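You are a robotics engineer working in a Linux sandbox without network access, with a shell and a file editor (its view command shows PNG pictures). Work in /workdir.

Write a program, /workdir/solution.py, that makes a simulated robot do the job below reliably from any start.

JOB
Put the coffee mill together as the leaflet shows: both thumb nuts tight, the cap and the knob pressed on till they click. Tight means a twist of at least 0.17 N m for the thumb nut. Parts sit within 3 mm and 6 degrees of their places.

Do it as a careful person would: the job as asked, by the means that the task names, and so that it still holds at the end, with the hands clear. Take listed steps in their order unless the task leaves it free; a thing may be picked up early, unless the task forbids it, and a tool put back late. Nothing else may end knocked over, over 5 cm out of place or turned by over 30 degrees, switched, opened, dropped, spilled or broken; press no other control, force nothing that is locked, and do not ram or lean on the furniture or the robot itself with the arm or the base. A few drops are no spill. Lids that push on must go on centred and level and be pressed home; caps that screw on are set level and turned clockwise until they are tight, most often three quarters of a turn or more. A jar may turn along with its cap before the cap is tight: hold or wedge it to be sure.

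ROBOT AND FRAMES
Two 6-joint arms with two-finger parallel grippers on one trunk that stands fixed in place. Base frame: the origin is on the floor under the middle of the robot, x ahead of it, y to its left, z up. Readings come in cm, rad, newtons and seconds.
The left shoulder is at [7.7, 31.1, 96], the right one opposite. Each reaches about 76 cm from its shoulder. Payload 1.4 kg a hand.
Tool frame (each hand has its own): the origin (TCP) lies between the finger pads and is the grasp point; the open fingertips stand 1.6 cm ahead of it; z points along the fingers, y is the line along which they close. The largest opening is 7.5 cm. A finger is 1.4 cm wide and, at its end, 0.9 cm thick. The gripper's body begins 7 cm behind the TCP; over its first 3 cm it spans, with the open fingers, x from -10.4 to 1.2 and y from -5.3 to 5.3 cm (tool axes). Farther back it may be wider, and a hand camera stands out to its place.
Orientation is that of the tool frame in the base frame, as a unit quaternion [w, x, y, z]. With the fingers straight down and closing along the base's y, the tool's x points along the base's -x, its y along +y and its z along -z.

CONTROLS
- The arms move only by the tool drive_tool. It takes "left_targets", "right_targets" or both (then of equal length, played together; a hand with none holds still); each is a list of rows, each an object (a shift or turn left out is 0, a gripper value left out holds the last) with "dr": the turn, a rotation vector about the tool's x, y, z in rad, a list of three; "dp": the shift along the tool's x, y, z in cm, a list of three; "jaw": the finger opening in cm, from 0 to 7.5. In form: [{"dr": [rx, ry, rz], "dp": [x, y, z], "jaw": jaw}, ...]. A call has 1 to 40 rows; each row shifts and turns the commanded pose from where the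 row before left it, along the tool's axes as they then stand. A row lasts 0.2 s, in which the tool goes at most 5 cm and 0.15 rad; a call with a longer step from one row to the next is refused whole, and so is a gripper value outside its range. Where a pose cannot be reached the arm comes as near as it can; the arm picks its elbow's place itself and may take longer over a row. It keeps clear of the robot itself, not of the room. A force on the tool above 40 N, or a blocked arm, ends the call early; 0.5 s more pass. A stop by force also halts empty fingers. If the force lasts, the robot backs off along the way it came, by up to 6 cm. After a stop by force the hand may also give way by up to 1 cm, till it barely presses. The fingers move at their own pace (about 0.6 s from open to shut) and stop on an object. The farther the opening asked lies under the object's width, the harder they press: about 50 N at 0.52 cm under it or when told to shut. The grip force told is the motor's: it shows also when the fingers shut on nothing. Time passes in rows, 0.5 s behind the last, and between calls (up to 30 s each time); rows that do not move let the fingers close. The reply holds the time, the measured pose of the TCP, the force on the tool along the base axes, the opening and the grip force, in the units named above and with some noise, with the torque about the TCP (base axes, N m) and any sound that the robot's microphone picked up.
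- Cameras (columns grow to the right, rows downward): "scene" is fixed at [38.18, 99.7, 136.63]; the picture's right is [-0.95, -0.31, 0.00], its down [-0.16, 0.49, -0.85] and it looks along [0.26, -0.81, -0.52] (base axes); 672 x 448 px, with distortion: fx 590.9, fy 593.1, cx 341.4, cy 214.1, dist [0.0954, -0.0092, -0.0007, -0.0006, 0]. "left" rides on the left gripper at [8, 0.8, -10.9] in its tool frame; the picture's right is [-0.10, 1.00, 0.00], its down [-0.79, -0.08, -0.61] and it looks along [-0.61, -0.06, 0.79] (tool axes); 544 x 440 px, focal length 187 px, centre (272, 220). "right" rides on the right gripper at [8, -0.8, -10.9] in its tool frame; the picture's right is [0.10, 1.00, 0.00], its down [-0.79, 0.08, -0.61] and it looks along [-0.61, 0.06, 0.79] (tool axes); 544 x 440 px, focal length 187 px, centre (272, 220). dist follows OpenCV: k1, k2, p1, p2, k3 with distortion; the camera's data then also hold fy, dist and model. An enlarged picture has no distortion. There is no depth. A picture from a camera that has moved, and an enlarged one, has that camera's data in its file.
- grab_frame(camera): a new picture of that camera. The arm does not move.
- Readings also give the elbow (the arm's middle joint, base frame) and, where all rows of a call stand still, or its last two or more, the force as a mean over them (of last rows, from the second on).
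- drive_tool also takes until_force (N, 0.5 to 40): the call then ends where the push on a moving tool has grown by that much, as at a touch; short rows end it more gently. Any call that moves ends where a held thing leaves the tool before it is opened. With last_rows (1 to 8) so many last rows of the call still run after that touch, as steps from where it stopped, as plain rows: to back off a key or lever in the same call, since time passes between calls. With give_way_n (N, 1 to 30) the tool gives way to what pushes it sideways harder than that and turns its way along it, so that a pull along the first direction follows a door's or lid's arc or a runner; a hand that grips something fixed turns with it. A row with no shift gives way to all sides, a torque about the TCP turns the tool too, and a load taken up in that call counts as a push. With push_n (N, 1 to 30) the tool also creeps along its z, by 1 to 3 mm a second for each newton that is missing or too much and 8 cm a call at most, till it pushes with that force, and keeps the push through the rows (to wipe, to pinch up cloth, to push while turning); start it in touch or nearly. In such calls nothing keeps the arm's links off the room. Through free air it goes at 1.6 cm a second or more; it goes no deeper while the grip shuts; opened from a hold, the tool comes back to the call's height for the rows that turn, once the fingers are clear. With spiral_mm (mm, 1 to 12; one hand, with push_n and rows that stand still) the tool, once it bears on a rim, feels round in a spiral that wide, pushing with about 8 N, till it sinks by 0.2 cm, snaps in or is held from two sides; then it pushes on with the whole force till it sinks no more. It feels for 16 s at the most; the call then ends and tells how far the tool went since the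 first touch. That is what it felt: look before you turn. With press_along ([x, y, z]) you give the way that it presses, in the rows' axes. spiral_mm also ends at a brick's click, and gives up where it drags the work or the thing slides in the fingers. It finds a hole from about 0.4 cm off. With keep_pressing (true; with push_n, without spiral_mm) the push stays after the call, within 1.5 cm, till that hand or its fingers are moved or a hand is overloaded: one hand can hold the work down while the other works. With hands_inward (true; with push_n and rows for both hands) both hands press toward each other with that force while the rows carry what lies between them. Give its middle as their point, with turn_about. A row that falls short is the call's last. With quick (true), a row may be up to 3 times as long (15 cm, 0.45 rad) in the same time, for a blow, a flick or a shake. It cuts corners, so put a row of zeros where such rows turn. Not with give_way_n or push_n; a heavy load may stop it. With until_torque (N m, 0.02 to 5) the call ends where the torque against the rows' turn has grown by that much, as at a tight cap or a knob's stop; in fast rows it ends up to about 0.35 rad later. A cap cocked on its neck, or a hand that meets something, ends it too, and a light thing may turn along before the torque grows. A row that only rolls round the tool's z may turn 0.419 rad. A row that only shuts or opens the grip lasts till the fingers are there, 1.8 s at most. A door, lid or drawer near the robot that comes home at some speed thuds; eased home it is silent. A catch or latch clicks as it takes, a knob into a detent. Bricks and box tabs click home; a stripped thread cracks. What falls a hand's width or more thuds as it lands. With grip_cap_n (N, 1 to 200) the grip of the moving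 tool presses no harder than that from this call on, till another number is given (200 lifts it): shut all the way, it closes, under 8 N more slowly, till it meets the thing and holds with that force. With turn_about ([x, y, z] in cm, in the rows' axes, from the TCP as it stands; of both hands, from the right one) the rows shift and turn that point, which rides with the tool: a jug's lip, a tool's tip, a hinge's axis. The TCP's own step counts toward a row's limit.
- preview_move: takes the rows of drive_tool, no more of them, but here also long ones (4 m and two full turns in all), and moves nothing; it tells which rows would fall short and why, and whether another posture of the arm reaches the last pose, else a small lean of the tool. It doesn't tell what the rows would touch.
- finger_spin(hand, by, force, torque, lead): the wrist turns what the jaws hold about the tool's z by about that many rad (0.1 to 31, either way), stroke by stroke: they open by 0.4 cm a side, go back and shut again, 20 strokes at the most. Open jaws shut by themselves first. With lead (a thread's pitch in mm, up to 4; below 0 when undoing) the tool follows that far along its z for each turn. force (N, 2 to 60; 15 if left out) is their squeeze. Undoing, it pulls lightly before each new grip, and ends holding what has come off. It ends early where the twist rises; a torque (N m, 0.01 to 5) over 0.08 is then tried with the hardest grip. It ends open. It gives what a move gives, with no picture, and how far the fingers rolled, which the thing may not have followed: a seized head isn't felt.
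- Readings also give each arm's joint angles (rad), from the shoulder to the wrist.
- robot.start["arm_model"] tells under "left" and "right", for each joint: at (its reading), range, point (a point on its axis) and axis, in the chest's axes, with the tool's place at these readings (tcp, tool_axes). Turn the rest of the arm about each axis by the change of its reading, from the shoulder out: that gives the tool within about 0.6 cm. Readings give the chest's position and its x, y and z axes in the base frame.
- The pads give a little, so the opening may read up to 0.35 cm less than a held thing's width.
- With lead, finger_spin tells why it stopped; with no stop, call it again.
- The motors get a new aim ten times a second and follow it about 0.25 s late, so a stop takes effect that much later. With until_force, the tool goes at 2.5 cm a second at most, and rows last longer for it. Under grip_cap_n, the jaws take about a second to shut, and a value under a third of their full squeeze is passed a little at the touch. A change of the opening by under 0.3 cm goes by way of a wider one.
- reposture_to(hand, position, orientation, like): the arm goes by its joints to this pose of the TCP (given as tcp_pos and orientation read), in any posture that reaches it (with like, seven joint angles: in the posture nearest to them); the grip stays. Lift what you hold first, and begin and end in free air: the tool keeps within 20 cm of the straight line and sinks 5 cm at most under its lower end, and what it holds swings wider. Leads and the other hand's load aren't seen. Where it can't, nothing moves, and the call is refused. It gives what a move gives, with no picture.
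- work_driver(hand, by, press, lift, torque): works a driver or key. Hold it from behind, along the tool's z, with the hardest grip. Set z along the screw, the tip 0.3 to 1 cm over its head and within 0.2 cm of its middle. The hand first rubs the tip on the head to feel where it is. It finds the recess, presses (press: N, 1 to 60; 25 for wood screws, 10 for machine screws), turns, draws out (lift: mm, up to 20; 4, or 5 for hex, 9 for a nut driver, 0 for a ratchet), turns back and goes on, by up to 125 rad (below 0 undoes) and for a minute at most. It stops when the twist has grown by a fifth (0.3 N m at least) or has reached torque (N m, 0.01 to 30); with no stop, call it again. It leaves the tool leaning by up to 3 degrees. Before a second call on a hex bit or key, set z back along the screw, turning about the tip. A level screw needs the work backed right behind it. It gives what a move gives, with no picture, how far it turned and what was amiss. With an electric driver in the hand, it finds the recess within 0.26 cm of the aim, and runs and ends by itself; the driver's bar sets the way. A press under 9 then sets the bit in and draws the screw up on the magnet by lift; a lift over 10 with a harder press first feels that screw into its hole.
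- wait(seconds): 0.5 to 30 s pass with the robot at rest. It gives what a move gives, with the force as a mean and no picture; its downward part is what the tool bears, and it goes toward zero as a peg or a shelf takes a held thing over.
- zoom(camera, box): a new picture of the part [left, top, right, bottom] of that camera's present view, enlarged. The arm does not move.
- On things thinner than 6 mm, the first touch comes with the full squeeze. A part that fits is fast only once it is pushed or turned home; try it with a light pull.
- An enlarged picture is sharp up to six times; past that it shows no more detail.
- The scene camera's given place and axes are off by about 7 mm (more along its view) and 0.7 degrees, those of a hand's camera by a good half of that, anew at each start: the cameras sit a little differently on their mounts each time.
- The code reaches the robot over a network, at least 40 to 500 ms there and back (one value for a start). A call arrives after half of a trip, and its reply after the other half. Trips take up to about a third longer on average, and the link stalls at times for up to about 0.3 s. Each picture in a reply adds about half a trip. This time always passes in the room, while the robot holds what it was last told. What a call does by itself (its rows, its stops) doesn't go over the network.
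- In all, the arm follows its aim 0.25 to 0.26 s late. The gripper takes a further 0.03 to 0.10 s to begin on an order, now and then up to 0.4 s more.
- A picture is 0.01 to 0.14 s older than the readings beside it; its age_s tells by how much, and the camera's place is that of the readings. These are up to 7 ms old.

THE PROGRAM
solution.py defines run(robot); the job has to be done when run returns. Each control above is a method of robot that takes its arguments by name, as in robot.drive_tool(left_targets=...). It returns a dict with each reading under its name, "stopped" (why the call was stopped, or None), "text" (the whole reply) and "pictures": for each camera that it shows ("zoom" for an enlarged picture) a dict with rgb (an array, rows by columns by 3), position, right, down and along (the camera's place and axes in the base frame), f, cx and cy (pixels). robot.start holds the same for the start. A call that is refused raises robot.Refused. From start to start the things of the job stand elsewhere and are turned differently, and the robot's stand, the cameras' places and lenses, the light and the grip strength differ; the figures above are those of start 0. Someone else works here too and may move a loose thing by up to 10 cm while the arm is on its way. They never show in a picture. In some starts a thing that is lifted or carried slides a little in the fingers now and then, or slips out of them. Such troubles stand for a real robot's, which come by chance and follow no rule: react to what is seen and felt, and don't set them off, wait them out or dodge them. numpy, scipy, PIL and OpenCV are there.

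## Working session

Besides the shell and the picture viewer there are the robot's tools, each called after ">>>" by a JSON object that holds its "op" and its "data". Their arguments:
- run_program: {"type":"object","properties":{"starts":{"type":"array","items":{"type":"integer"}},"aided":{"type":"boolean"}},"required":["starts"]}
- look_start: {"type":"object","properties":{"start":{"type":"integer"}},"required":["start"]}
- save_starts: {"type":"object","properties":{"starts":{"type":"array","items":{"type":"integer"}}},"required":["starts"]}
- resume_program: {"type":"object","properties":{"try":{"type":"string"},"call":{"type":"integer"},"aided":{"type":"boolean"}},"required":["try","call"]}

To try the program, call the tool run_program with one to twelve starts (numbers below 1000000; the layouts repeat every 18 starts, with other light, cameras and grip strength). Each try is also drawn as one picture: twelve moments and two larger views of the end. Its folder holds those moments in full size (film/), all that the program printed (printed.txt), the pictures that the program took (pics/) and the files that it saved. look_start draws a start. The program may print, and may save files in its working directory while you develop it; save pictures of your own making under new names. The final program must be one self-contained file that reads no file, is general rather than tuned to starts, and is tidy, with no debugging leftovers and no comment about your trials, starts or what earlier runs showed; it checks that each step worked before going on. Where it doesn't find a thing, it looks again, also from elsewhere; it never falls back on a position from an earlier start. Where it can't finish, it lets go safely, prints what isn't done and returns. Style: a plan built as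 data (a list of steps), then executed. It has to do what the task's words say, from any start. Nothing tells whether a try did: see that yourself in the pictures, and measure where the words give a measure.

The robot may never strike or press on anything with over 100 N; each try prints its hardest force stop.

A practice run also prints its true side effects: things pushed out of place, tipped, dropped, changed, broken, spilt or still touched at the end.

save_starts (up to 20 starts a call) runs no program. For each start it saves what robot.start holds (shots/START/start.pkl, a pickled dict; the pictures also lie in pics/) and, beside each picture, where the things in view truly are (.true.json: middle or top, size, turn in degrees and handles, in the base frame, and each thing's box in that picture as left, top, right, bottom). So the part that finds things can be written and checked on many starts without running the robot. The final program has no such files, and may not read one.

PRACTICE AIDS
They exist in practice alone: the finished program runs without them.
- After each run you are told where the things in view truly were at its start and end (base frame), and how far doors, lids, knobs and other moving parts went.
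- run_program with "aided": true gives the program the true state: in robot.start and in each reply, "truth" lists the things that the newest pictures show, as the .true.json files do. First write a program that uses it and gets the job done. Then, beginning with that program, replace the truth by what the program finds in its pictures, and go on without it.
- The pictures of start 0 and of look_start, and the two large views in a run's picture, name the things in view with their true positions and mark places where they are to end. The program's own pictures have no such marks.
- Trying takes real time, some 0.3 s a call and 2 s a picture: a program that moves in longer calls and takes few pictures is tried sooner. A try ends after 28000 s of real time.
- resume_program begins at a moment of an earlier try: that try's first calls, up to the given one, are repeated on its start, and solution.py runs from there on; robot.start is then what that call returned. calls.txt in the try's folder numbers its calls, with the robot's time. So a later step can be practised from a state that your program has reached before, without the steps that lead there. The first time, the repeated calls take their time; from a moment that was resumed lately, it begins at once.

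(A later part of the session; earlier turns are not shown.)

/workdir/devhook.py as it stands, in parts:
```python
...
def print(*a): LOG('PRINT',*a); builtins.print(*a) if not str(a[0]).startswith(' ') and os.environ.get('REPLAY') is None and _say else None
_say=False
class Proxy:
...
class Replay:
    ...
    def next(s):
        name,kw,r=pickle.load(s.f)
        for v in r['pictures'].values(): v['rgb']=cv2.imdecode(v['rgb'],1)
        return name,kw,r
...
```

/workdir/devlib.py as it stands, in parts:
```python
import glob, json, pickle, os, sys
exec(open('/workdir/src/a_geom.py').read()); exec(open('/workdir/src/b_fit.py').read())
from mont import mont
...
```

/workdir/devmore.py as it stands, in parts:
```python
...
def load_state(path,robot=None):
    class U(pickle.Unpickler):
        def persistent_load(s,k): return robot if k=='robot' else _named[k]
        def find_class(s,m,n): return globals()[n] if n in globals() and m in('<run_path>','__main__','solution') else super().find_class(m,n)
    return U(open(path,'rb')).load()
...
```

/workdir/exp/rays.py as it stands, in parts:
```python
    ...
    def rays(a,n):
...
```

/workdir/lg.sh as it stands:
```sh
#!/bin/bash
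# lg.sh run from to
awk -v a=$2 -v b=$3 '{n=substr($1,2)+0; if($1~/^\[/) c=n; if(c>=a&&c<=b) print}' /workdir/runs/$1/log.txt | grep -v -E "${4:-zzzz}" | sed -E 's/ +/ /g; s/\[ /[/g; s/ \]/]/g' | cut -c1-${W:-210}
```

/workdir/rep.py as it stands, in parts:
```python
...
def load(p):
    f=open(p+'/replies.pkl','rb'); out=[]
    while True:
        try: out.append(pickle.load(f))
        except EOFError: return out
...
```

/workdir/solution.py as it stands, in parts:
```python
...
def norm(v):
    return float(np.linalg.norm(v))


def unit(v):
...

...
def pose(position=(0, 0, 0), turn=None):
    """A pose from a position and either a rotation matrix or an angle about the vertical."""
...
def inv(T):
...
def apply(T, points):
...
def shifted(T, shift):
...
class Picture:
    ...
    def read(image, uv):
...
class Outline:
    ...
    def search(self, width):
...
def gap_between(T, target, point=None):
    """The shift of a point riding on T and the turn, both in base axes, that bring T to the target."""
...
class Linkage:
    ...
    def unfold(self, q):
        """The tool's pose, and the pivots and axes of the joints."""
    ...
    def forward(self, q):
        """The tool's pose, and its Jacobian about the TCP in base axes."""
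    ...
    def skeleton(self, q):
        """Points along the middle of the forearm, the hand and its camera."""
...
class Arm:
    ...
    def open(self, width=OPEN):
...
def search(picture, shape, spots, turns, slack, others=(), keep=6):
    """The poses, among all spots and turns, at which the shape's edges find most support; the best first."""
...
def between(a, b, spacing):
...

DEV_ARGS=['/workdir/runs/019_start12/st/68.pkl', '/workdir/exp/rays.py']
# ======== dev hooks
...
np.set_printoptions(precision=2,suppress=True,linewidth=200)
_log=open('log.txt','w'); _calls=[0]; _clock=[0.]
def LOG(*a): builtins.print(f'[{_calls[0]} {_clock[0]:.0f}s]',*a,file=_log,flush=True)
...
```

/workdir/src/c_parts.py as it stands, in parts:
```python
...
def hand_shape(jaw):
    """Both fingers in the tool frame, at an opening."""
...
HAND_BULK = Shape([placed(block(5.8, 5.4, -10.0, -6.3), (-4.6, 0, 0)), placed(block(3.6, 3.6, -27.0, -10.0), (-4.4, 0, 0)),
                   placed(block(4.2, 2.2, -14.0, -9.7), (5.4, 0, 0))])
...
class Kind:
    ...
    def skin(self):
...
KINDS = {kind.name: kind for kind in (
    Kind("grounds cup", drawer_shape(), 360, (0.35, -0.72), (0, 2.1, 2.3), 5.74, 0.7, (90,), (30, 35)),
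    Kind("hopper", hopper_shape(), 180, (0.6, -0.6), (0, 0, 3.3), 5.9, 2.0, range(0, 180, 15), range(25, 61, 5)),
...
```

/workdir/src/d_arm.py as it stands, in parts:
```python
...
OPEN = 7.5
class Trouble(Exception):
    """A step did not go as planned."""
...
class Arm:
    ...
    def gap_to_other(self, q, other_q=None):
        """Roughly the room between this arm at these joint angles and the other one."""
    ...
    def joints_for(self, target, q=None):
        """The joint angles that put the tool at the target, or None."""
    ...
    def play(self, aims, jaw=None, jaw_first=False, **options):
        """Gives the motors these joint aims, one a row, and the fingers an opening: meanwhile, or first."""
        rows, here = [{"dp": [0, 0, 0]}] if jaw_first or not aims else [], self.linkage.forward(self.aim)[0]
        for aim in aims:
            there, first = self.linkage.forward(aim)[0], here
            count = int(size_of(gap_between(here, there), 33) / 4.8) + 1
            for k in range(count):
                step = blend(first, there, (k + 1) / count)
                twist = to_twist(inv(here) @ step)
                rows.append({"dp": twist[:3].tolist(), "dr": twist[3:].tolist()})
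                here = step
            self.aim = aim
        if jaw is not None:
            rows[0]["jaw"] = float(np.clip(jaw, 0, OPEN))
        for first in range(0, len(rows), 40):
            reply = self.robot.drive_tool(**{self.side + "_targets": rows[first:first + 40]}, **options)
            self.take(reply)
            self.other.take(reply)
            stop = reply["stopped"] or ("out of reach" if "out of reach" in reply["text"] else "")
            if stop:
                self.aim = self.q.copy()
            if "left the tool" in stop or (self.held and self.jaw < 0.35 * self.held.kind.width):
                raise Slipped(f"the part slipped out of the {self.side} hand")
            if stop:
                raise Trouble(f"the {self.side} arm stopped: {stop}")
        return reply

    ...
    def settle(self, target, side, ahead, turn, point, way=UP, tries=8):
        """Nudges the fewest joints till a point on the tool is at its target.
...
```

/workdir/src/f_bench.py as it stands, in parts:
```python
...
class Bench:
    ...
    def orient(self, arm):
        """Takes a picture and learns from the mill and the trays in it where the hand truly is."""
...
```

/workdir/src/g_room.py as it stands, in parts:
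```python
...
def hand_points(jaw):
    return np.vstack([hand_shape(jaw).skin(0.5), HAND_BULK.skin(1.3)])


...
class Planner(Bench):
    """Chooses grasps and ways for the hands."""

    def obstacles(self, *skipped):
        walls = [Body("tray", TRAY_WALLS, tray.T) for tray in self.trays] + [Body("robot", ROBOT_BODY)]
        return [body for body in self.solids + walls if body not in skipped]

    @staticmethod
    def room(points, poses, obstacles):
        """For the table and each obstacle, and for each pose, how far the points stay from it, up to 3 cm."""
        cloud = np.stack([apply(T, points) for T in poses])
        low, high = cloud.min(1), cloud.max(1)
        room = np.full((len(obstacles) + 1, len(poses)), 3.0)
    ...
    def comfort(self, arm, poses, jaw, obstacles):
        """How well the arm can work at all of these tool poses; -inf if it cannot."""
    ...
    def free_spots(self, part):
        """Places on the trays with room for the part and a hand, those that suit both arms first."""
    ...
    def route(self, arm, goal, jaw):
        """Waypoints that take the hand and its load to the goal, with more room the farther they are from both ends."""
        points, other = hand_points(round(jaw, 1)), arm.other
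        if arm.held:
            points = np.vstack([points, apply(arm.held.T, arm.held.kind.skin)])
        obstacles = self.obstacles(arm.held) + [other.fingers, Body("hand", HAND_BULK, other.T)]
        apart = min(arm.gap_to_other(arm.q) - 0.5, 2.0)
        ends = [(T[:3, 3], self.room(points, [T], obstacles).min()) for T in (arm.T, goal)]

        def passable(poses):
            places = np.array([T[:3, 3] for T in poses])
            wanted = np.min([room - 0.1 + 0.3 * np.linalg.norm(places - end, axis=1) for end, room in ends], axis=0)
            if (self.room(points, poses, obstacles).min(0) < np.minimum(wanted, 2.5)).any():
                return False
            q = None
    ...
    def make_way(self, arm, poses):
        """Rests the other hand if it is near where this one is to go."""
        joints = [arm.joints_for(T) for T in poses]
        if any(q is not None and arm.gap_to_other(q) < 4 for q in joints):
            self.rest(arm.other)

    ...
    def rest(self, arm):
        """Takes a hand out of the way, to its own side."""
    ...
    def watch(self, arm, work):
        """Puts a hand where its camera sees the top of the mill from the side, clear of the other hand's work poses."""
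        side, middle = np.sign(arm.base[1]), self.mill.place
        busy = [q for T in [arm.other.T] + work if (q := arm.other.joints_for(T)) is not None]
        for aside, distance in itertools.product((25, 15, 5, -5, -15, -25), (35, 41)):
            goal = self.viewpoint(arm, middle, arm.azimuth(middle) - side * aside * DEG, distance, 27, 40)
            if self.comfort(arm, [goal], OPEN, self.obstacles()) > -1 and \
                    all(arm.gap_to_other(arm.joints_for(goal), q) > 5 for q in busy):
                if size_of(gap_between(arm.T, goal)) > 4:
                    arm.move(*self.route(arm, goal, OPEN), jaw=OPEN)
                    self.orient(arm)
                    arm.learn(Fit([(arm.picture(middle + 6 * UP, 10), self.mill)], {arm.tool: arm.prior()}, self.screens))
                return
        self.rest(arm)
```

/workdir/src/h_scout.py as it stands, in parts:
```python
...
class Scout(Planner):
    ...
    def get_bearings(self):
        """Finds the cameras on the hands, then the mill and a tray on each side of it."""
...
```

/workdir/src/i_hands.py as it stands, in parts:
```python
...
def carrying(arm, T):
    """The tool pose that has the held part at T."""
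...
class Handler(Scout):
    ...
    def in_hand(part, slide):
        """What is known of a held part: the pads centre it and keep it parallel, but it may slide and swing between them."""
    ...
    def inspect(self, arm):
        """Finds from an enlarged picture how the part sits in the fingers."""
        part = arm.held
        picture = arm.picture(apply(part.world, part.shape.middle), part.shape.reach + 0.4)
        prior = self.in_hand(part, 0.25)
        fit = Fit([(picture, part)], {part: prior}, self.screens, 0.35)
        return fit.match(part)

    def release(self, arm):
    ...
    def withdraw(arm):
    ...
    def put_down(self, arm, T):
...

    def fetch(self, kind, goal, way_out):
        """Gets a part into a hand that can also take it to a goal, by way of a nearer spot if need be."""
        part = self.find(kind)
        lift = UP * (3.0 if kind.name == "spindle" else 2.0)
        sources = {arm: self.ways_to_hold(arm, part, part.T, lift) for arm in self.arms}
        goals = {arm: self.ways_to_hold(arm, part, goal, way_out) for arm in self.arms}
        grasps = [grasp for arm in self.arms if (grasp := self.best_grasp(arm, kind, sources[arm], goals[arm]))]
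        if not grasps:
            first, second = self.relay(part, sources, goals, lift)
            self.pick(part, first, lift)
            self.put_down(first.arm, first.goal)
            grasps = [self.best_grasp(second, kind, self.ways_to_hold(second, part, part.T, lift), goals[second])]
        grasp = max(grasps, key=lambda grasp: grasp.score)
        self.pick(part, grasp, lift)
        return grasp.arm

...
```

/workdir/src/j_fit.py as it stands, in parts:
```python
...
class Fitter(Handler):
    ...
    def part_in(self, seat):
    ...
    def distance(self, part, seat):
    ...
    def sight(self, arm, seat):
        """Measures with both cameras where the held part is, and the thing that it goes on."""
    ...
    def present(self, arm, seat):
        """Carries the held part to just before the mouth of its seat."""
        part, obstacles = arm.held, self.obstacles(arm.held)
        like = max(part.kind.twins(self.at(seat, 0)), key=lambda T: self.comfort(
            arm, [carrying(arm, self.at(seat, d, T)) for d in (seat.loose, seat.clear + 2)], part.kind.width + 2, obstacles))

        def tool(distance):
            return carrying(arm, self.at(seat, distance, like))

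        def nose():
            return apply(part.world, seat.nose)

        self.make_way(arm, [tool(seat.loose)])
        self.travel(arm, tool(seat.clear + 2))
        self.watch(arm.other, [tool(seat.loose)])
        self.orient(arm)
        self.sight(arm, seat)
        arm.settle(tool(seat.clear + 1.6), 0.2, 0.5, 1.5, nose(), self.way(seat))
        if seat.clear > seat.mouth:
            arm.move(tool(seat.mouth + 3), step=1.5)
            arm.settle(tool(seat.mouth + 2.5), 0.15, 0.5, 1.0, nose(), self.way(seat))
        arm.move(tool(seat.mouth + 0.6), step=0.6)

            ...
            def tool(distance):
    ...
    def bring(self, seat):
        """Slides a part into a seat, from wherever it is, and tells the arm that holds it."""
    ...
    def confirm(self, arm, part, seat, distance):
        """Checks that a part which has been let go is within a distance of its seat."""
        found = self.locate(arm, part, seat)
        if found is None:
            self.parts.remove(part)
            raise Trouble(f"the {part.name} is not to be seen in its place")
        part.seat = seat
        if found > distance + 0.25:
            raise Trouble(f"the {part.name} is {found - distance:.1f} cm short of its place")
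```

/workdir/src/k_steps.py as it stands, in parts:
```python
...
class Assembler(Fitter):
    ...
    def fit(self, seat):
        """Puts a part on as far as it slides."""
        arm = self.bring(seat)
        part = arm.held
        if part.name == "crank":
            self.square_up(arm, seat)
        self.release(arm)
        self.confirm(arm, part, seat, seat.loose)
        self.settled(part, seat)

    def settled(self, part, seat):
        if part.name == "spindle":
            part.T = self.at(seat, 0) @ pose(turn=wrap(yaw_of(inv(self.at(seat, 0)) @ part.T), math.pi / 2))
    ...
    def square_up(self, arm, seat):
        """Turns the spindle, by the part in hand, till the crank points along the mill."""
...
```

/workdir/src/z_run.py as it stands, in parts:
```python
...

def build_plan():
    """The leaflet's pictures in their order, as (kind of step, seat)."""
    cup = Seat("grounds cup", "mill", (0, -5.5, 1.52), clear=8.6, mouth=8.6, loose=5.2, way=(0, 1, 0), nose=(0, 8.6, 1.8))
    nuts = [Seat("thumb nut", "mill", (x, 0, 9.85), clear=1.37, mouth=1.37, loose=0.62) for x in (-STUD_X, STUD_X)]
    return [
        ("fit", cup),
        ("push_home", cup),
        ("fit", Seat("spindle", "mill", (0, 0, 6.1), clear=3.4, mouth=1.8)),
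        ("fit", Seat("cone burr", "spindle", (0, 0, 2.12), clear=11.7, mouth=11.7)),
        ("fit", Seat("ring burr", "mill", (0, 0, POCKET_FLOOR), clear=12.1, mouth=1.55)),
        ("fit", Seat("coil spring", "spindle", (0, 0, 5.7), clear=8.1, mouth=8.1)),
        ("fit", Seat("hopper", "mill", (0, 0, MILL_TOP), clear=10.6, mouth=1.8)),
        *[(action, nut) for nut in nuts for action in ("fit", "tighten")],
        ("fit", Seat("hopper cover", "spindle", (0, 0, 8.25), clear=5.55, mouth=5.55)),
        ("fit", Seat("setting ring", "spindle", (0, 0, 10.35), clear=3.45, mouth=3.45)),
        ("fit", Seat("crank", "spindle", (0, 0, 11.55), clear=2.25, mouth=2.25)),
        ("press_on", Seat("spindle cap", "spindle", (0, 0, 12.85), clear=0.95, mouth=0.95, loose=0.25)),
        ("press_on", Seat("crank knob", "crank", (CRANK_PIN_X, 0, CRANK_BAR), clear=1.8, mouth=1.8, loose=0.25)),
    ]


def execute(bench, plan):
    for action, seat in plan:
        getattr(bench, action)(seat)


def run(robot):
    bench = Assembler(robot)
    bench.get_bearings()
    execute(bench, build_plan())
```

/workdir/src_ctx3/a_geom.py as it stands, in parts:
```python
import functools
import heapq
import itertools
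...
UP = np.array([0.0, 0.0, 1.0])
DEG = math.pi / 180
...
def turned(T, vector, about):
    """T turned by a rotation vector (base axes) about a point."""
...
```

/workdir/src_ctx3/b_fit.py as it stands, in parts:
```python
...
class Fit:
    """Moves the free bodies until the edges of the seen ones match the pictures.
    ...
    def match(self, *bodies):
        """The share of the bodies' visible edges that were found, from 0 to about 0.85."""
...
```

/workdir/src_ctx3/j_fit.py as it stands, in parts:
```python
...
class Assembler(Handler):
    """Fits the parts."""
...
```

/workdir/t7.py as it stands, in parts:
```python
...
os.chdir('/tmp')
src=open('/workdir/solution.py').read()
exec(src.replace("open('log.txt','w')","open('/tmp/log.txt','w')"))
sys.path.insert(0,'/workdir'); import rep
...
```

View /workdir/v/a.png

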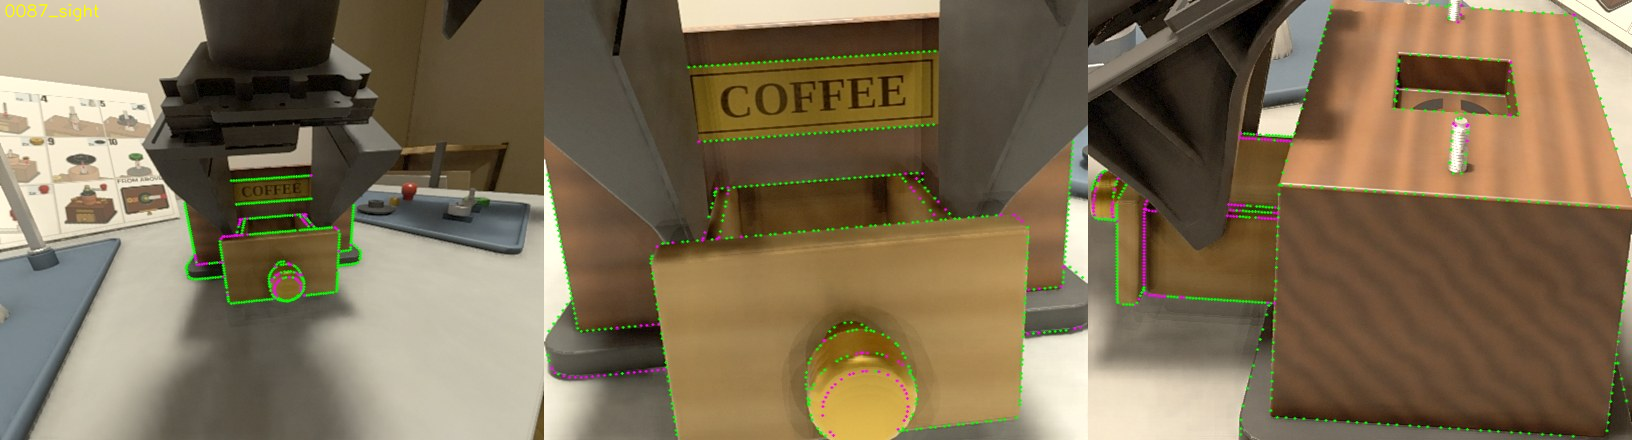

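```bash
cd /workdir && grep -n -A28 "pick grounds" runs/014_start14/log.txt | grep -v -E "learn|examine|route" | sed -E 's/ +/ /g' | cut -c1-170 | tail -5; W=170 ./lg.sh 014_start14 50 75 "learn|examine|route|settle" | head -40; grep -n "grounds" src_ctx3/*.py
```

```text
81-[54 102s] settle True 1 [ 0.16 0.1 -0.14 0.22 0.97 0.37]
82-[55 103s] play left 3 at [39.94 8.84 79.51] lag [-0.34 1. -0.77 0.75 -0.56 -0.39] sag [-0.05 -0.54 -0.05 -0.47 0.31 -0.02] F [-0.3 0.9 0.1] jaw 5.7
85-[58 103s] sight {'mill': [0.79, 0.62, 0.75], 'grounds cup': [0.63, 0.7, 0.65]} inhand [ 0.11 0. -0.12 -0.22 -0.03 -90.46] part [ 0.07 -14.82 1.48 0.03 -0.22 -0.37] gui
86-[59 105s] play left 1 at [39.99 8.82 79.4 ] lag [-0.33 0.62 -0.18 0.15 -0.55 -0.45] sag [-0.04 -0.37 -0.19 -0.41 0.26 0.05] F [-1.1 0.1 0.2] jaw 5.7
87-[59 105s] settle True 1 [ 0.22 -0.04 0.01 0.35 -0.42 0.18]
[53 99s] sight {'mill': [0.82, 0.71, 0.78], 'grounds cup': [0.63, 0.67, 0.64]} inhand [0.13 0. -0.13 0.09 0.37 -90.39] part [-0.11 -16.22 1.16 -0.37 0.08 -0.23] guide [0.
[54 102s] play left 1 at [38.77 8.73 79.39] lag [0.12 0.68 -0.24 -0.63 0.3 -0.45] sag [-0.05 -0.54 -0.05 -0.47 0.31 -0.02] F [-0.9 0.5 -0.5] jaw 5.7
[55 103s] play left 3 at [39.94 8.84 79.51] lag [-0.34 1. -0.77 0.75 -0.56 -0.39] sag [-0.05 -0.54 -0.05 -0.47 0.31 -0.02] F [-0.3 0.9 0.1] jaw 5.7
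[58 103s] sight {'mill': [0.79, 0.62, 0.75], 'grounds cup': [0.63, 0.7, 0.65]} inhand [0.11 0. -0.12 -0.22 -0.03 -90.46] part [0.07 -14.82 1.48 0.03 -0.22 -0.37] guide [0
[59 105s] play left 1 at [39.99 8.82 79.4] lag [-0.33 0.62 -0.18 0.15 -0.55 -0.45] sag [-0.04 -0.37 -0.19 -0.41 0.26 0.05] F [-1.1 0.1 0.2] jaw 5.7
[60 107s] play left 6 at [41.3 8.77 79.48] lag [-0.3 0.69 -0.1 -0.01 0.25 -0.45] sag [-0.04 -0.37 -0.19 -0.41 0.26 0.05] F [-1.7 1.7 -0.1] jaw 5.7
[61 108s] play left 3 at [42.01 8.67 79.43] lag [-0.4 0.72 -0.28 -0.44 -0.61 -0.76] sag [-0.04 -0.37 -0.19 -0.41 0.26 0.05] F [-0.7 0.9 0.5] jaw 5.7
[61 108s] feed 7.18 [0.03 -12.69 1.47 0.11 0.12 0.13]
[62 110s] play left 5 at [43.41 8.72 79.44] lag [-0.33 0.86 -0.57 0.42 -0.58 -0.46] sag [-0.04 -0.37 -0.19 -0.41 0.26 0.05] F [-1.5 0.5 0.] jaw 5.7
[63 111s] play left 5 at [44.34 8.75 79.44] lag [-0.56 1.27 -0.96 -0.33 -0.5 -0.29] sag [-0.04 -0.37 -0.19 -0.41 0.26 0.05] F [-5. 2.2 3.1] jaw 5.7
[63 111s] feed 4.85 [-0.16 -10.4 1.49 0.62 0.71 -0.47]
[66 111s] sight {'mill': [0.77, 0.74, 0.69], 'grounds cup': [0.68, 0.7, 0.62]} inhand [0.12 0.03 -0.14 0.85 -0.8 -89.93] part [-0.13 -10.49 1.47 0.8 0.85 -0.04] guide [0.
[67 113s] play left 1 at [44.28 8.75 79.45] lag [-0.02 0.04 -0.09 0.06 0. -0.] sag [-0.04 -0.37 -0.19 -0.41 0.26 0.05] F [-3.1 0.7 0.6] jaw 5.7
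[68 114s] play left 0 at [44.25 8.72 79.46] lag [-0.07 0.07 -0.11 0.06 0. 0.11] sag [-0.04 -0.37 -0.19 -0.41 0.26 0.05] F [0.2 0.1 -0.9] jaw 7.13
[69 116s] play left 3 at [43.85 8.54 80.97] lag [0.32 -0.71 0.96 0.87 0.27 0.47] sag [-0.04 -0.37 -0.19 -0.41 0.26 0.05] F [1.7 -1. 1.] jaw 7.13
[70 117s] play left 2 at [42.62 8.52 84.2] lag [0.29 -0.69 0.87 0.4 0.19 0.39] sag [-0.07 -0.48 0.22 -0.2 0.14 0.] F [1.5 -1.1 -0.5] jaw 7.49
[73 117s] CHECK grounds cup 0.61 [-0.09 -10.49 1.23 0.55 -1.98 -0.31]
[74 120s] play left 8 at [37.2 9.09 77.79] lag [0.67 0.86 -0.06 0.16 0.41 0.57] sag [-0.11 -0.52 0.4 -0.28 0.04 -0.06] F [0.8 1.2 0.6] jaw 0.59
src_ctx3/c_parts.py:125:    Kind("grounds cup", drawer_shape(), 360, (0.35, -0.72), (0, 2.1, 2.3), 5.74, (90,), tilts=(30, 35)),
src_ctx3/j_fit.py:58:            return apply(part.world, (0, 8.6, 1.8) if step.part == "grounds cup" else (0, 0, 0))
src_ctx3/z_run.py:4:    Step("grounds cup", "mill", (0, -5.5, 1.4), clear=8.6, mouth=8.6, finish="push", let_go=3.9, way=(0, 1, 0)),
```

```bash
cd /workdir && ls runs/014_start14/pics | grep png | sed -n 38,60p | tr '\n' ' '; python - <<'E'
import cv2,numpy as np,glob
fs=[f for f in sorted(glob.glob('runs/014_start14/pics/*.png')) if f.split('/')[-1][:3] in('064','065','066')]
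print(fs)
ims=[(255*(cv2.imread(f)[::-1,::-1]/255.)**.6).astype(np.uint8) for f in fs]
cv2.imwrite('v/a.png',np.hstack(ims))
E
```

```text
056_zoom.png 058_right.png 059_zoom.png 063_left.png 064_left.png 065_zoom.png 066_zoom.png 069_left.png 070_zoom.png 071_zoom.png 079_left.png 080_zoom.png 081_zoom.png 086_left.png 087_zoom.png 088_zoom.png 091_left.png 102_left.png 103_zoom.png 104_zoom.png 106_left.png 107_zoom.png 113_zoom.png ['runs/014_start14/pics/064_left.png', 'runs/014_start14/pics/065_zoom.png', 'runs/014_start14/pics/066_zoom.png']
```

View /workdir/v/a.png

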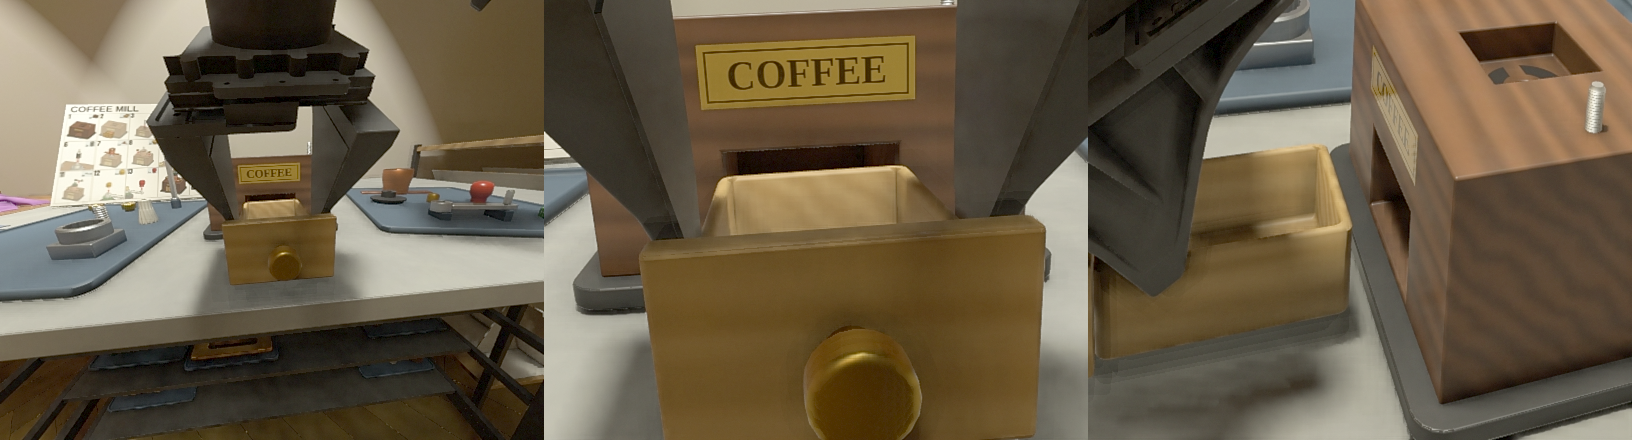

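```bash
cd /workdir && cat > t8.py <<'E'
import os,sys,re
os.chdir('/tmp')
src=open('/workdir/solution.py').read()
exec(src.replace("open('log.txt','w')","open('/tmp/log.txt','w')"))
print=builtins.print
b=load_state('/workdir/runs/019_start12/st/68.pkl')
R=pickle.load(open('/workdir/runs/020_start12/rays.pkl','rb'))
D=[]
for side,q0,oq,poses,text in R:
    m=re.search(r'\(row (\d+): the arm would meet the other arm; short by ([\d.]+)',text)
    if not m or int(m[1])<2: continue
    a=b.left if side=='left' else b.right
    k=int(m[1])-1; T=shifted(poses[k],unit(poses[k-1][:3,3]-poses[k][:3,3])*float(m[2]))
    q=q0
    for P in between(a.linkage.forward(q0)[0],poses[0],3)+poses[:k]+[T]:
        for _ in range(4):
            F,J=a.linkage.forward(q); q=q+np.linalg.solve(J,gap_between(F,P))
    d=np.linalg.norm(a.linkage.skeleton(q)[:,None]-a.other.linkage.skeleton(oq),axis=2)
    D.append((side,q,oq))
    print(side[0],round(d.min()-10,1),*np.unravel_index(d.argmin(),d.shape),end=' | ')
pickle.dump(D,open('/tmp/D.pkl','wb'))
E
OMP_NUM_THREADS=1 python t8.py
```

```text
l 0.3 9 11 | l 1.1 8 11 | l -1.9 11 11 | l -1.4 12 11 | l -3.3 10 11 | l -3.7 11 10 | l 1.2 10 11 | l -5.6 11 11 | l 6.7 8 11 | l 0.6 10 11 | l -2.3 10 11 | l -2.7 11 11 | l 1.0 10 12 | l 3.5 10 11 | l -0.2 11 10 | l -4.5 10 11 | l -2.4 11 11 | l -1.7 10 11 | l -3.5 10 11 | l 0.8 6 11 | l 1.5 9 11 | l -4.6 11 11 | l -2.5 11 10 | l 2.7 10 11 | l 7.6 9 11 | l 2.1 10 11 | l -3.7 11 11 | l 7.0 8 11 | l 0.6 10 11 | l 0.7 11 10 | l 3.1 10 11 | l -4.0 10 11 | l -4.4 10 11 | l 4.3 8 11 | l -1.5 10 11 | l 5.9 10 11 | l -2.6 10 11 | l -5.1 11 11 | l 2.9 11 9 | l -2.6 13 11 | l -4.7 11 11 | l 2.4 11 10 | l 1.4 8 11 | l -1.8 10 11 | l 2.0 9 11 | l 0.3 11 10 | l 2.3 10 11 | l -0.7 5 11 | l -2.2 11 11 | l 3.5 10 9 | l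 2.9 11 10 | l 0.8 9 11 | r 1.4 10 5 | r 5.2 9 11 | r -2.3 11 13 | r 0.6 9 13 | r -1.6 11 13 | r 0.7 11 12 | r -0.0 11 12 | r 2.2 8 11 | r 3.3 10 11 | r -2.1 11 12 | r 2.1 11 10 | r 3.8 6 11 | r 0.8 10 9 | r -4.1 11 11 | r -3.5 11 13 | r 2.2 10 10 | r 3.8 10 11 | r 2.3 7 10 | r 0.3 11 10 | r 1.3 11 10 | r 2.1 10 11 | r 4.6 9 11 | r 1.4 10 11 | r 2.0 10 11 | r -0.6 10 10 | r -0.4 10 11 | r -0.9 10 11 | r 3.1 9 11 | r -0.8 10 10 | r 4.4 11 8 | r -3.3 10 12 | r -1.5 11 7 | r 3.8 10 13 | r 0.4 11 11 | r 4.6 8 11 | r 0.5 10 10 | r 0.8 11 12 | r 2.3 10 11 | r -0.1 11 10 | r -1.8 11 11 | r -0.7 10 10 | r 2.0 11 10 | r 6.9 9 11 | r -0.2 10 11 | r -0.8 10 11 | r 2.6 10 11 | r 2.1 10 9 | r 2.6 10 11 | r 0.2 10 11 | r -0.1 11 8 | r 3.5 10 11 | r 3.8 11 13 | 
```

```bash
cd /workdir && cat > t9.py <<'E'
import os,sys,re
os.chdir('/tmp')
src=open('/workdir/solution.py').read()
exec(src.replace("open('log.txt','w')","open('/tmp/log.txt','w')"))
print=builtins.print
from scipy.optimize import least_squares
b=load_state('/workdir/runs/019_start12/st/68.pkl')
D=pickle.load(open('/tmp/D.pkl','rb'))
def frames(a,q):
    T,p,ax=a.linkage.unfold(q)
    z=T[:3,2]; y=ax[4]; W=pose(p[4],np.c_[np.cross(y,z),y,z])
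    return T,W,p,ax
F=[(frames(b.left if s=='left' else b.right,q),frames(b.right if s=='left' else b.left,oq)) for s,q,oq in D]
T,W,p,ax=F[0][0]; print(apply(inv(T),p),ax@T[:3,:3]); print(apply(inv(W),p),ax@W[:3,:3])
def spheres(f,x,nt,nw):
    T,W,p,ax=f
    S=x[2:].reshape(-1,4)
    return np.vstack([np.c_[np.linspace(p[2],p[3],7),np.full(7,x[0])],np.r_[p[4],x[1]],np.c_[apply(T,S[:nt,:3]),S[:nt,3]],np.c_[apply(W,S[nt:,:3]),S[nt:,3]]])
def gaps(x,nt,nw):
    o=[]
    for f,g in F:
        A,B=spheres(f,x,nt,nw),spheres(g,x,nt,nw)
        o.append((np.linalg.norm(A[:,None,:3]-B[:,:3],axis=2)-A[:,None,3]-B[:,3]).min())
    return np.array(o)
rng=np.random.default_rng(0)
for tl,wl in (([(-1,0,-1,3),(-4.4,0,-8,7),(-4.4,0,-16,6),(6,0,-12,4)],[(0,6,0,6)]),([(-1,0,-1,3),(-4.4,0,-8,7),(-4.4,0,-16,6),(6,0,-12,4)],[(0,-6,0,6)]),([(-1,0,-1,3),(-4.4,0,-8,7),(-4.4,0,-16,6),(6,0,-12,4)],[(0,6,0,6),(0,-6,0,6)]),([(-1,0,-1,3),(-4.4,4,-8,5),(-4.4,-4,-8,5),(-4.4,0,-16,6),(6,0,-12,4)],[(0,6,0,6),(0,-6,0,6)])):
    x0=np.r_[5,5,np.ravel(tl+wl)]; best=None
    for k in range(4):
        r=least_squares(lambda x:np.r_[gaps(x,len(tl),len(wl)),0.12*(x-x0)],x0+rng.normal(0,1,len(x0))*(k>0),max_nfev=25)
        if best is None or r.cost<best.cost: best=r
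    g=gaps(best.x,len(tl),len(wl)); print(best.x[:2],best.x[2:].reshape(-1,4).round(1).tolist(),g.std(),g.max(),g.min())
E
OMP_NUM_THREADS=1 python t9.py
```

```text
[[ 32.01 -25.23 -33.39]
 [ 28.29 -24.15 -35.79]
 [  4.82 -14.48 -43.04]
 [ -5.46  -2.02 -23.67]
 [ -7.9    1.84 -16.63]
 [ -4.4    0.01 -13.1 ]] [[ 0.57  0.    0.82]
 [ 0.44  0.84 -0.31]
 [ 0.44  0.84 -0.31]
 [ 0.44  0.84 -0.31]
 [-0.89  0.46 -0.  ]
 [ 0.   -0.   -1.  ]]
[[ -5.42 -47.91 -16.76]
 [ -6.19 -44.12 -19.16]
 [ -8.54 -18.84 -26.41]
 [ -2.28  -3.95  -7.04]
 [  0.     0.     0.  ]
 [  0.    -3.95   3.53]] [[ 0.27 -0.51  0.82]
 [ 0.95 -0.   -0.31]
 [ 0.95  0.   -0.31]
 [ 0.95  0.   -0.31]
 [-0.    1.   -0.  ]
 [ 0.    0.   -1.  ]]
[4.02 5.5 ] [[4.7, 1.8, -3.7, 5.9], [-5.8, -3.2, -6.4, 3.0], [-8.1, -0.1, -22.8, 7.0], [6.3, 0.7, -11.9, 3.3], [-6.1, 9.7, 4.6, -1.1]] 1.1193065424063784 2.8668837735170705 -2.81547127138461
[5.87 5.51] [[9.0, 2.7, -1.3, 6.1], [-2.4, -3.4, -2.6, 2.8], [-5.0, 1.2, -14.9, 6.8], [5.8, 1.3, -12.6, 2.5], [-5.4, 8.2, -4.0, 2.1]] 1.0724441770516524 3.2140458929682465 -3.2273491917636976
[1.67 2.37] [[4.1, -1.9, -3.8, 5.2], [-2.4, -0.3, -9.5, 5.7], [-2.6, -7.8, -23.0, 2.1], [5.9, 0.3, -11.9, 3.6], [-3.0, 8.2, 3.9, 2.2], [-7.9, -1.3, -0.1, 1.7]] 0.9798255804208602 2.7913604838102 -3.8212839901480686
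[5.49 4.52] [[7.2, -0.5, -0.9, 3.4], [-3.7, 5.5, -3.8, 3.1], [-6.5, -6.9, -4.7, 1.8], [-4.4, -4.1, -19.2, 3.5], [6.4, 0.8, -11.1, 2.2], [-4.3, 5.0, -3.7, 2.9], [2.0, -4.4, -8.2, 3.8]] 0.7555369749297548 1.8217130249396778 -2.1542881263274243
```

```bash
cd /workdir && cat >> t9.py <<'E'
E
python - <<'E'
s=open('/workdir/t9.py').read()
s=s[:s.index('def spheres')]+'''
def pts(f,L):
    T,W,p,ax=f
    return np.vstack([np.linspace(p[2],p[3],7),p[4],apply(T,L)])
def gaps(L): return np.array([np.linalg.norm(pts(f,L)[:,None]-pts(g,L),axis=2).min() for f,g in F])
C=list(itertools.product((-10,-7,-4,-1,2,5,8),(0,3,5),(1,-2,-5,-9,-13,-17,-21)))
def sym(c): return [c,(c[0],-c[1],c[2])] if c[1] else [c]
S=[(-4,0,-13),(-1,0,-2)]
def cost(S):
    g=gaps(sum(map(sym,S),[])); return g.std()+.3*(g.max()-g.mean())
for it in range(4):
    S.append(min(C,key=lambda c:cost(S+[c])))
    for k in range(len(S)): S[k]=min(C,key=lambda c:cost(S[:k]+[c]+S[k+1:]))
    g=gaps(sum(map(sym,S),[])); print(S,g.mean(),g.std(),g.min(),g.max())
'''
open('/workdir/t9.py','w').write(s)
E
OMP_NUM_THREADS=1 python t9.py | tail -4
```

```text
[(-1, 0, -21), (-1, 0, -5), (-7, 0, -13)] 11.021903191525361 1.955121537297981 6.292245693824223 15.149274404038508
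[(-4, 0, -21), (-1, 0, -5), (-7, 0, -13), (8, 0, 1)] 10.879269841812157 1.8471464814969754 6.292245693824223 15.035162346495518
[(-4, 0, -21), (-1, 0, -5), (-7, 0, -13), (8, 0, 1), (-7, 0, -21)] 10.864708333918248 1.8379000126848226 6.292245693824223 15.035162346495518
[(-4, 0, -21), (-1, 0, -5), (-7, 0, -13), (8, 0, 1), (-7, 0, -21), (-7, 0, -13)] 10.864708333918248 1.8379000126848226 6.292245693824223 15.035162346495518
```

```bash
cd /workdir && python - <<'E'
def sub(p,a,b,n=1):
    p='src/'+p; s=open(p).read(); assert s.count(a)>=1,(p,a); open(p,'w').write(s.replace(a,b) if n==0 else s.replace(a,b,n))
sub('c_parts.py','(0, 2.1, 2.3), 5.74, 0.7, (90,), (30, 35))','(0, 2.3, 2.55), 5.74, 0.7, (90,), (45,))')
sub('g_room.py','''    return np.vstack([hand_shape(jaw).skin(0.5), HAND_BULK.skin(1.3)])
''','''    """Points on the outside of a hand, with the straight lines that span the hollow front edges of its fingers."""
    spans = [np.linspace((-0.65, side * (jaw / 2 + 0.2), 1.6), (-10.4, side * (jaw / 2 + 1), -5.7), 20) for side in (1, -1)]
    return np.vstack([hand_shape(jaw).skin(0.5), HAND_BULK.skin(1.3), *spans])
''')
sub('g_room.py',"apart = min(arm.gap_to_other(arm.q) - 0.5, 2.0)","apart = min(arm.gap_to_other(arm.q) - 0.5, self.berth - 2)")
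sub('g_room.py',"arm.gap_to_other(q) < 4 for","arm.gap_to_other(q) < self.berth for")
sub('g_room.py',"(35, 41)):","(35, 41, 47)):")
sub('g_room.py',"arm.joints_for(goal), q) > 5 for","arm.joints_for(goal), q) > self.berth + 1 for")
sub('g_room.py','''    """Chooses grasps and ways for the hands."""
''','''    """Chooses grasps and ways for the hands."""

    berth = 8.0     # the room that the arms keep between them
''')
sub('d_arm.py','''            reply = self.robot.drive_tool(**{self.side + "_targets": rows[first:first + 40]}, **options)
''','''            try:
                reply = self.robot.drive_tool(**{self.side + "_targets": rows[first:first + 40]}, **options)
            except self.robot.Refused as refusal:
                self.aim = before
                raise Trouble(f"a move of the {self.side} arm was refused: {refusal}") from refusal
''')
sub('d_arm.py','''        rows, here = [{"dp": [0, 0, 0]}] if jaw_first or not aims else [], self.linkage.forward(self.aim)[0]
''','''        rows = [{"dp": [0, 0, 0]}] if jaw_first or not aims else []
        before, here = self.aim, self.linkage.forward(self.aim)[0]
''')
sub('d_arm.py','''            stop = reply["stopped"] or ("out of reach" if "out of reach" in reply["text"] else "")
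''','''            stop = reply["stopped"] or next((line for line in reply["text"].splitlines() if "out of reach" in line), "")
''')
sub('i_hands.py','''        part = arm.held
        picture = arm.picture(apply(part.world, part.shape.middle), part.shape.reach + 0.4)
        prior = self.in_hand(part, 0.25)
        fit = Fit([(picture, part)], {part: prior}, self.screens, 0.35)
        return fit.match(part)
''','''        part, first, results = arm.held, arm.held.T, []
        picture = arm.picture(apply(part.world, part.shape.middle), part.shape.reach + 0.8)
        down = -arm.T[2, :3] * (1, 0, 1)
        for slide, swing in itertools.product((0, 0.45, 0.9), (0, 12, -12)):
            part.T = shifted(turned(first, (0, swing * DEG, 0), apply(first, part.kind.grip)), slide * down)
            fit = Fit([(picture, part)], {part: self.in_hand(part, 0.25)}, self.screens, 0.35)
            results.append((fit.match(part) - 0.03 * bool(slide or swing), part.T))
        match, part.T = max(results, key=lambda result: result[0])
        return match
''')
sub('j_fit.py','''        self.orient(arm)
        self.sight(arm, seat)
        arm.settle(tool(seat.clear + 1.6)''','''        self.orient(arm)
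        self.inspect(arm)
        self.sight(arm, seat)
        arm.settle(tool(seat.clear + 1.6)''')
sub('j_fit.py',"if found > distance + 0.25:","if found > distance + (0.6 if distance else 0.25):")
sub('z_run.py','loose=5.2','loose=4.1')
sub('k_steps.py','''        arm = self.bring(seat)
        part = arm.held
        if part.name == "crank":
            self.square_up(arm, seat)
        self.release(arm)
        self.confirm(arm, part, seat, seat.loose)
        self.settled(part, seat)

    def settled(self, part, seat):
''','''        part = self.part_in(seat)
        if not part or part.parent or self.distance(part, seat) > seat.loose + 0.25:
            arm = self.bring(seat)
            part = arm.held
            if part.name == "crank":
                self.square_up(arm, seat)
            self.release(arm)
            self.confirm(arm, part, seat, seat.loose)
''')
s=open('src/k_steps.py').read()
s+='''
    def recover(self, seat, trouble):
        """After trouble, gets the hands into a state from which the step can be tried again."""
        if "other arm" in str(trouble):
            self.berth += 2
        for arm in self.arms:
            part = arm.held
            if part and (isinstance(trouble, Slipped) or arm.jaw < part.kind.width - 0.6):
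                self.release(arm)
                self.confirm(arm, part, seat, seat.clear)
            elif not part and arm.jaw < OPEN - 0.3:
                arm.open(min(arm.jaw + 0.8, OPEN))
                self.withdraw(arm)

    def stand_down(self):
        """Lets go of anything that is still held, where it is safe, and takes the hands clear."""
        for arm in self.arms:
            with contextlib.suppress(Trouble):
                if arm.held and arm.held.seat:
                    self.release(arm)
                elif arm.held:
                    self.set_aside(arm)
            with contextlib.suppress(Trouble):
                self.rest(arm)
'''
open('src/k_steps.py','w').write(s)
sub('a_geom.py','import functools\n','import contextlib\nimport functools\n')
sub('i_hands.py','''    def fetch(self''','''    def set_aside(self, arm):
        """Puts the held part down wherever there is room for it and for the hand."""
        part = arm.held
        for spot, turn in itertools.product(self.free_spots(part), range(0, 360, 30)):
            T, obstacles = pose(spot, turn * DEG), self.obstacles(part)
            if self.comfort(arm, [carrying(arm, T)], part.kind.width + 2, obstacles) > 0 and \\
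                    self.room(part.kind.skin, [shifted(T, 0.2 * UP)], obstacles).min() > 0.15:
                return self.put_down(arm, T)
        raise Trouble(f"there is no room to put the {part.name} down")

    def fetch(self''')
s=open('src/z_run.py').read()
s=s[:s.index('def execute')]+'''def execute(bench, plan):
    """Does the steps in their order, each in a few attempts at most; tells those that are not done."""
    for number, (action, seat) in enumerate(plan):
        for _ in range(ATTEMPTS):
            try:
                getattr(bench, action)(seat)
                break
            except Trouble as trouble:
                print(f"{action} {seat.part}: {trouble}")
                with contextlib.suppress(Trouble):
                    bench.recover(seat, trouble)
        else:
            return plan[number:]
    return []


def run(robot):
    bench, plan = Assembler(robot), build_plan()
    try:
        bench.get_bearings()
        plan = execute(bench, plan)
    except Trouble as trouble:
        print(trouble)
    bench.stand_down()
    print("Not done: " + ", ".join(f"{action} {seat.part}" for action, seat in plan) if plan else "The mill is put together.")
'''
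s=s.replace('def build_plan','ATTEMPTS = 5\n\n\ndef build_plan')
open('src/z_run.py','w').write(s)
E
cat ideal.py; sed -i 's/^_say=False/_say=True/' devhook.py
```

```text
# offline bench built from the truth of a layout (no robot)
import glob,pickle,sys,types,time,os
_src=''.join(open(f).read() for f in sorted(glob.glob('/workdir/src/*.py')))
exec(compile(_src,'solution_src','exec'))
np.set_printoptions(precision=2,suppress=True,linewidth=200)
TRUTH=pickle.load(open('/workdir/truth0.pkl','rb'))
START=pickle.load(open('/workdir/shots/0/start.pkl','rb'))
NAMES={'mill spindle':'spindle','bean hopper':'hopper','mill crank':'crank'}
def ideal(i):
    b=Assembler(types.SimpleNamespace(start=START))
    for t in TRUTH[i]:
        n=NAMES.get(t['name'],t['name'])
        if 'yaw' not in t: continue
        T=pose((*t['centre'][:2],t['foot_top_z'][0]),t['yaw']*DEG)
        if n=='coffee mill': b.mill=Body('mill',MILL,T)
        elif 'tray' in n: b.trays.append(Body('tray',TRAY,T))
        elif n in KINDS:
            k=KINDS[n]; b.add(Part(k,T@pose(-k.shape.middle*[1,1,0])))
    if len(b.trays)<2:
        cap=next(p for p in b.parts if p.name=='spindle cap'); T=cap.T@pose((-0.5,0,-0.5)); b.trays.append(Body('tray',TRAY,T))
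    b.trays.sort(key=lambda t:-t.place[1])
    return b
PLAN=build_plan()
def assemble(b,upto):
    for action,seat in PLAN[:upto]:
        p=b.part_in(seat) or next(p for p in b.parts if p.name==seat.part and not p.seat)
        p.T=b.at(seat,seat.loose if action=='fit' else 0); p.seat=seat
```

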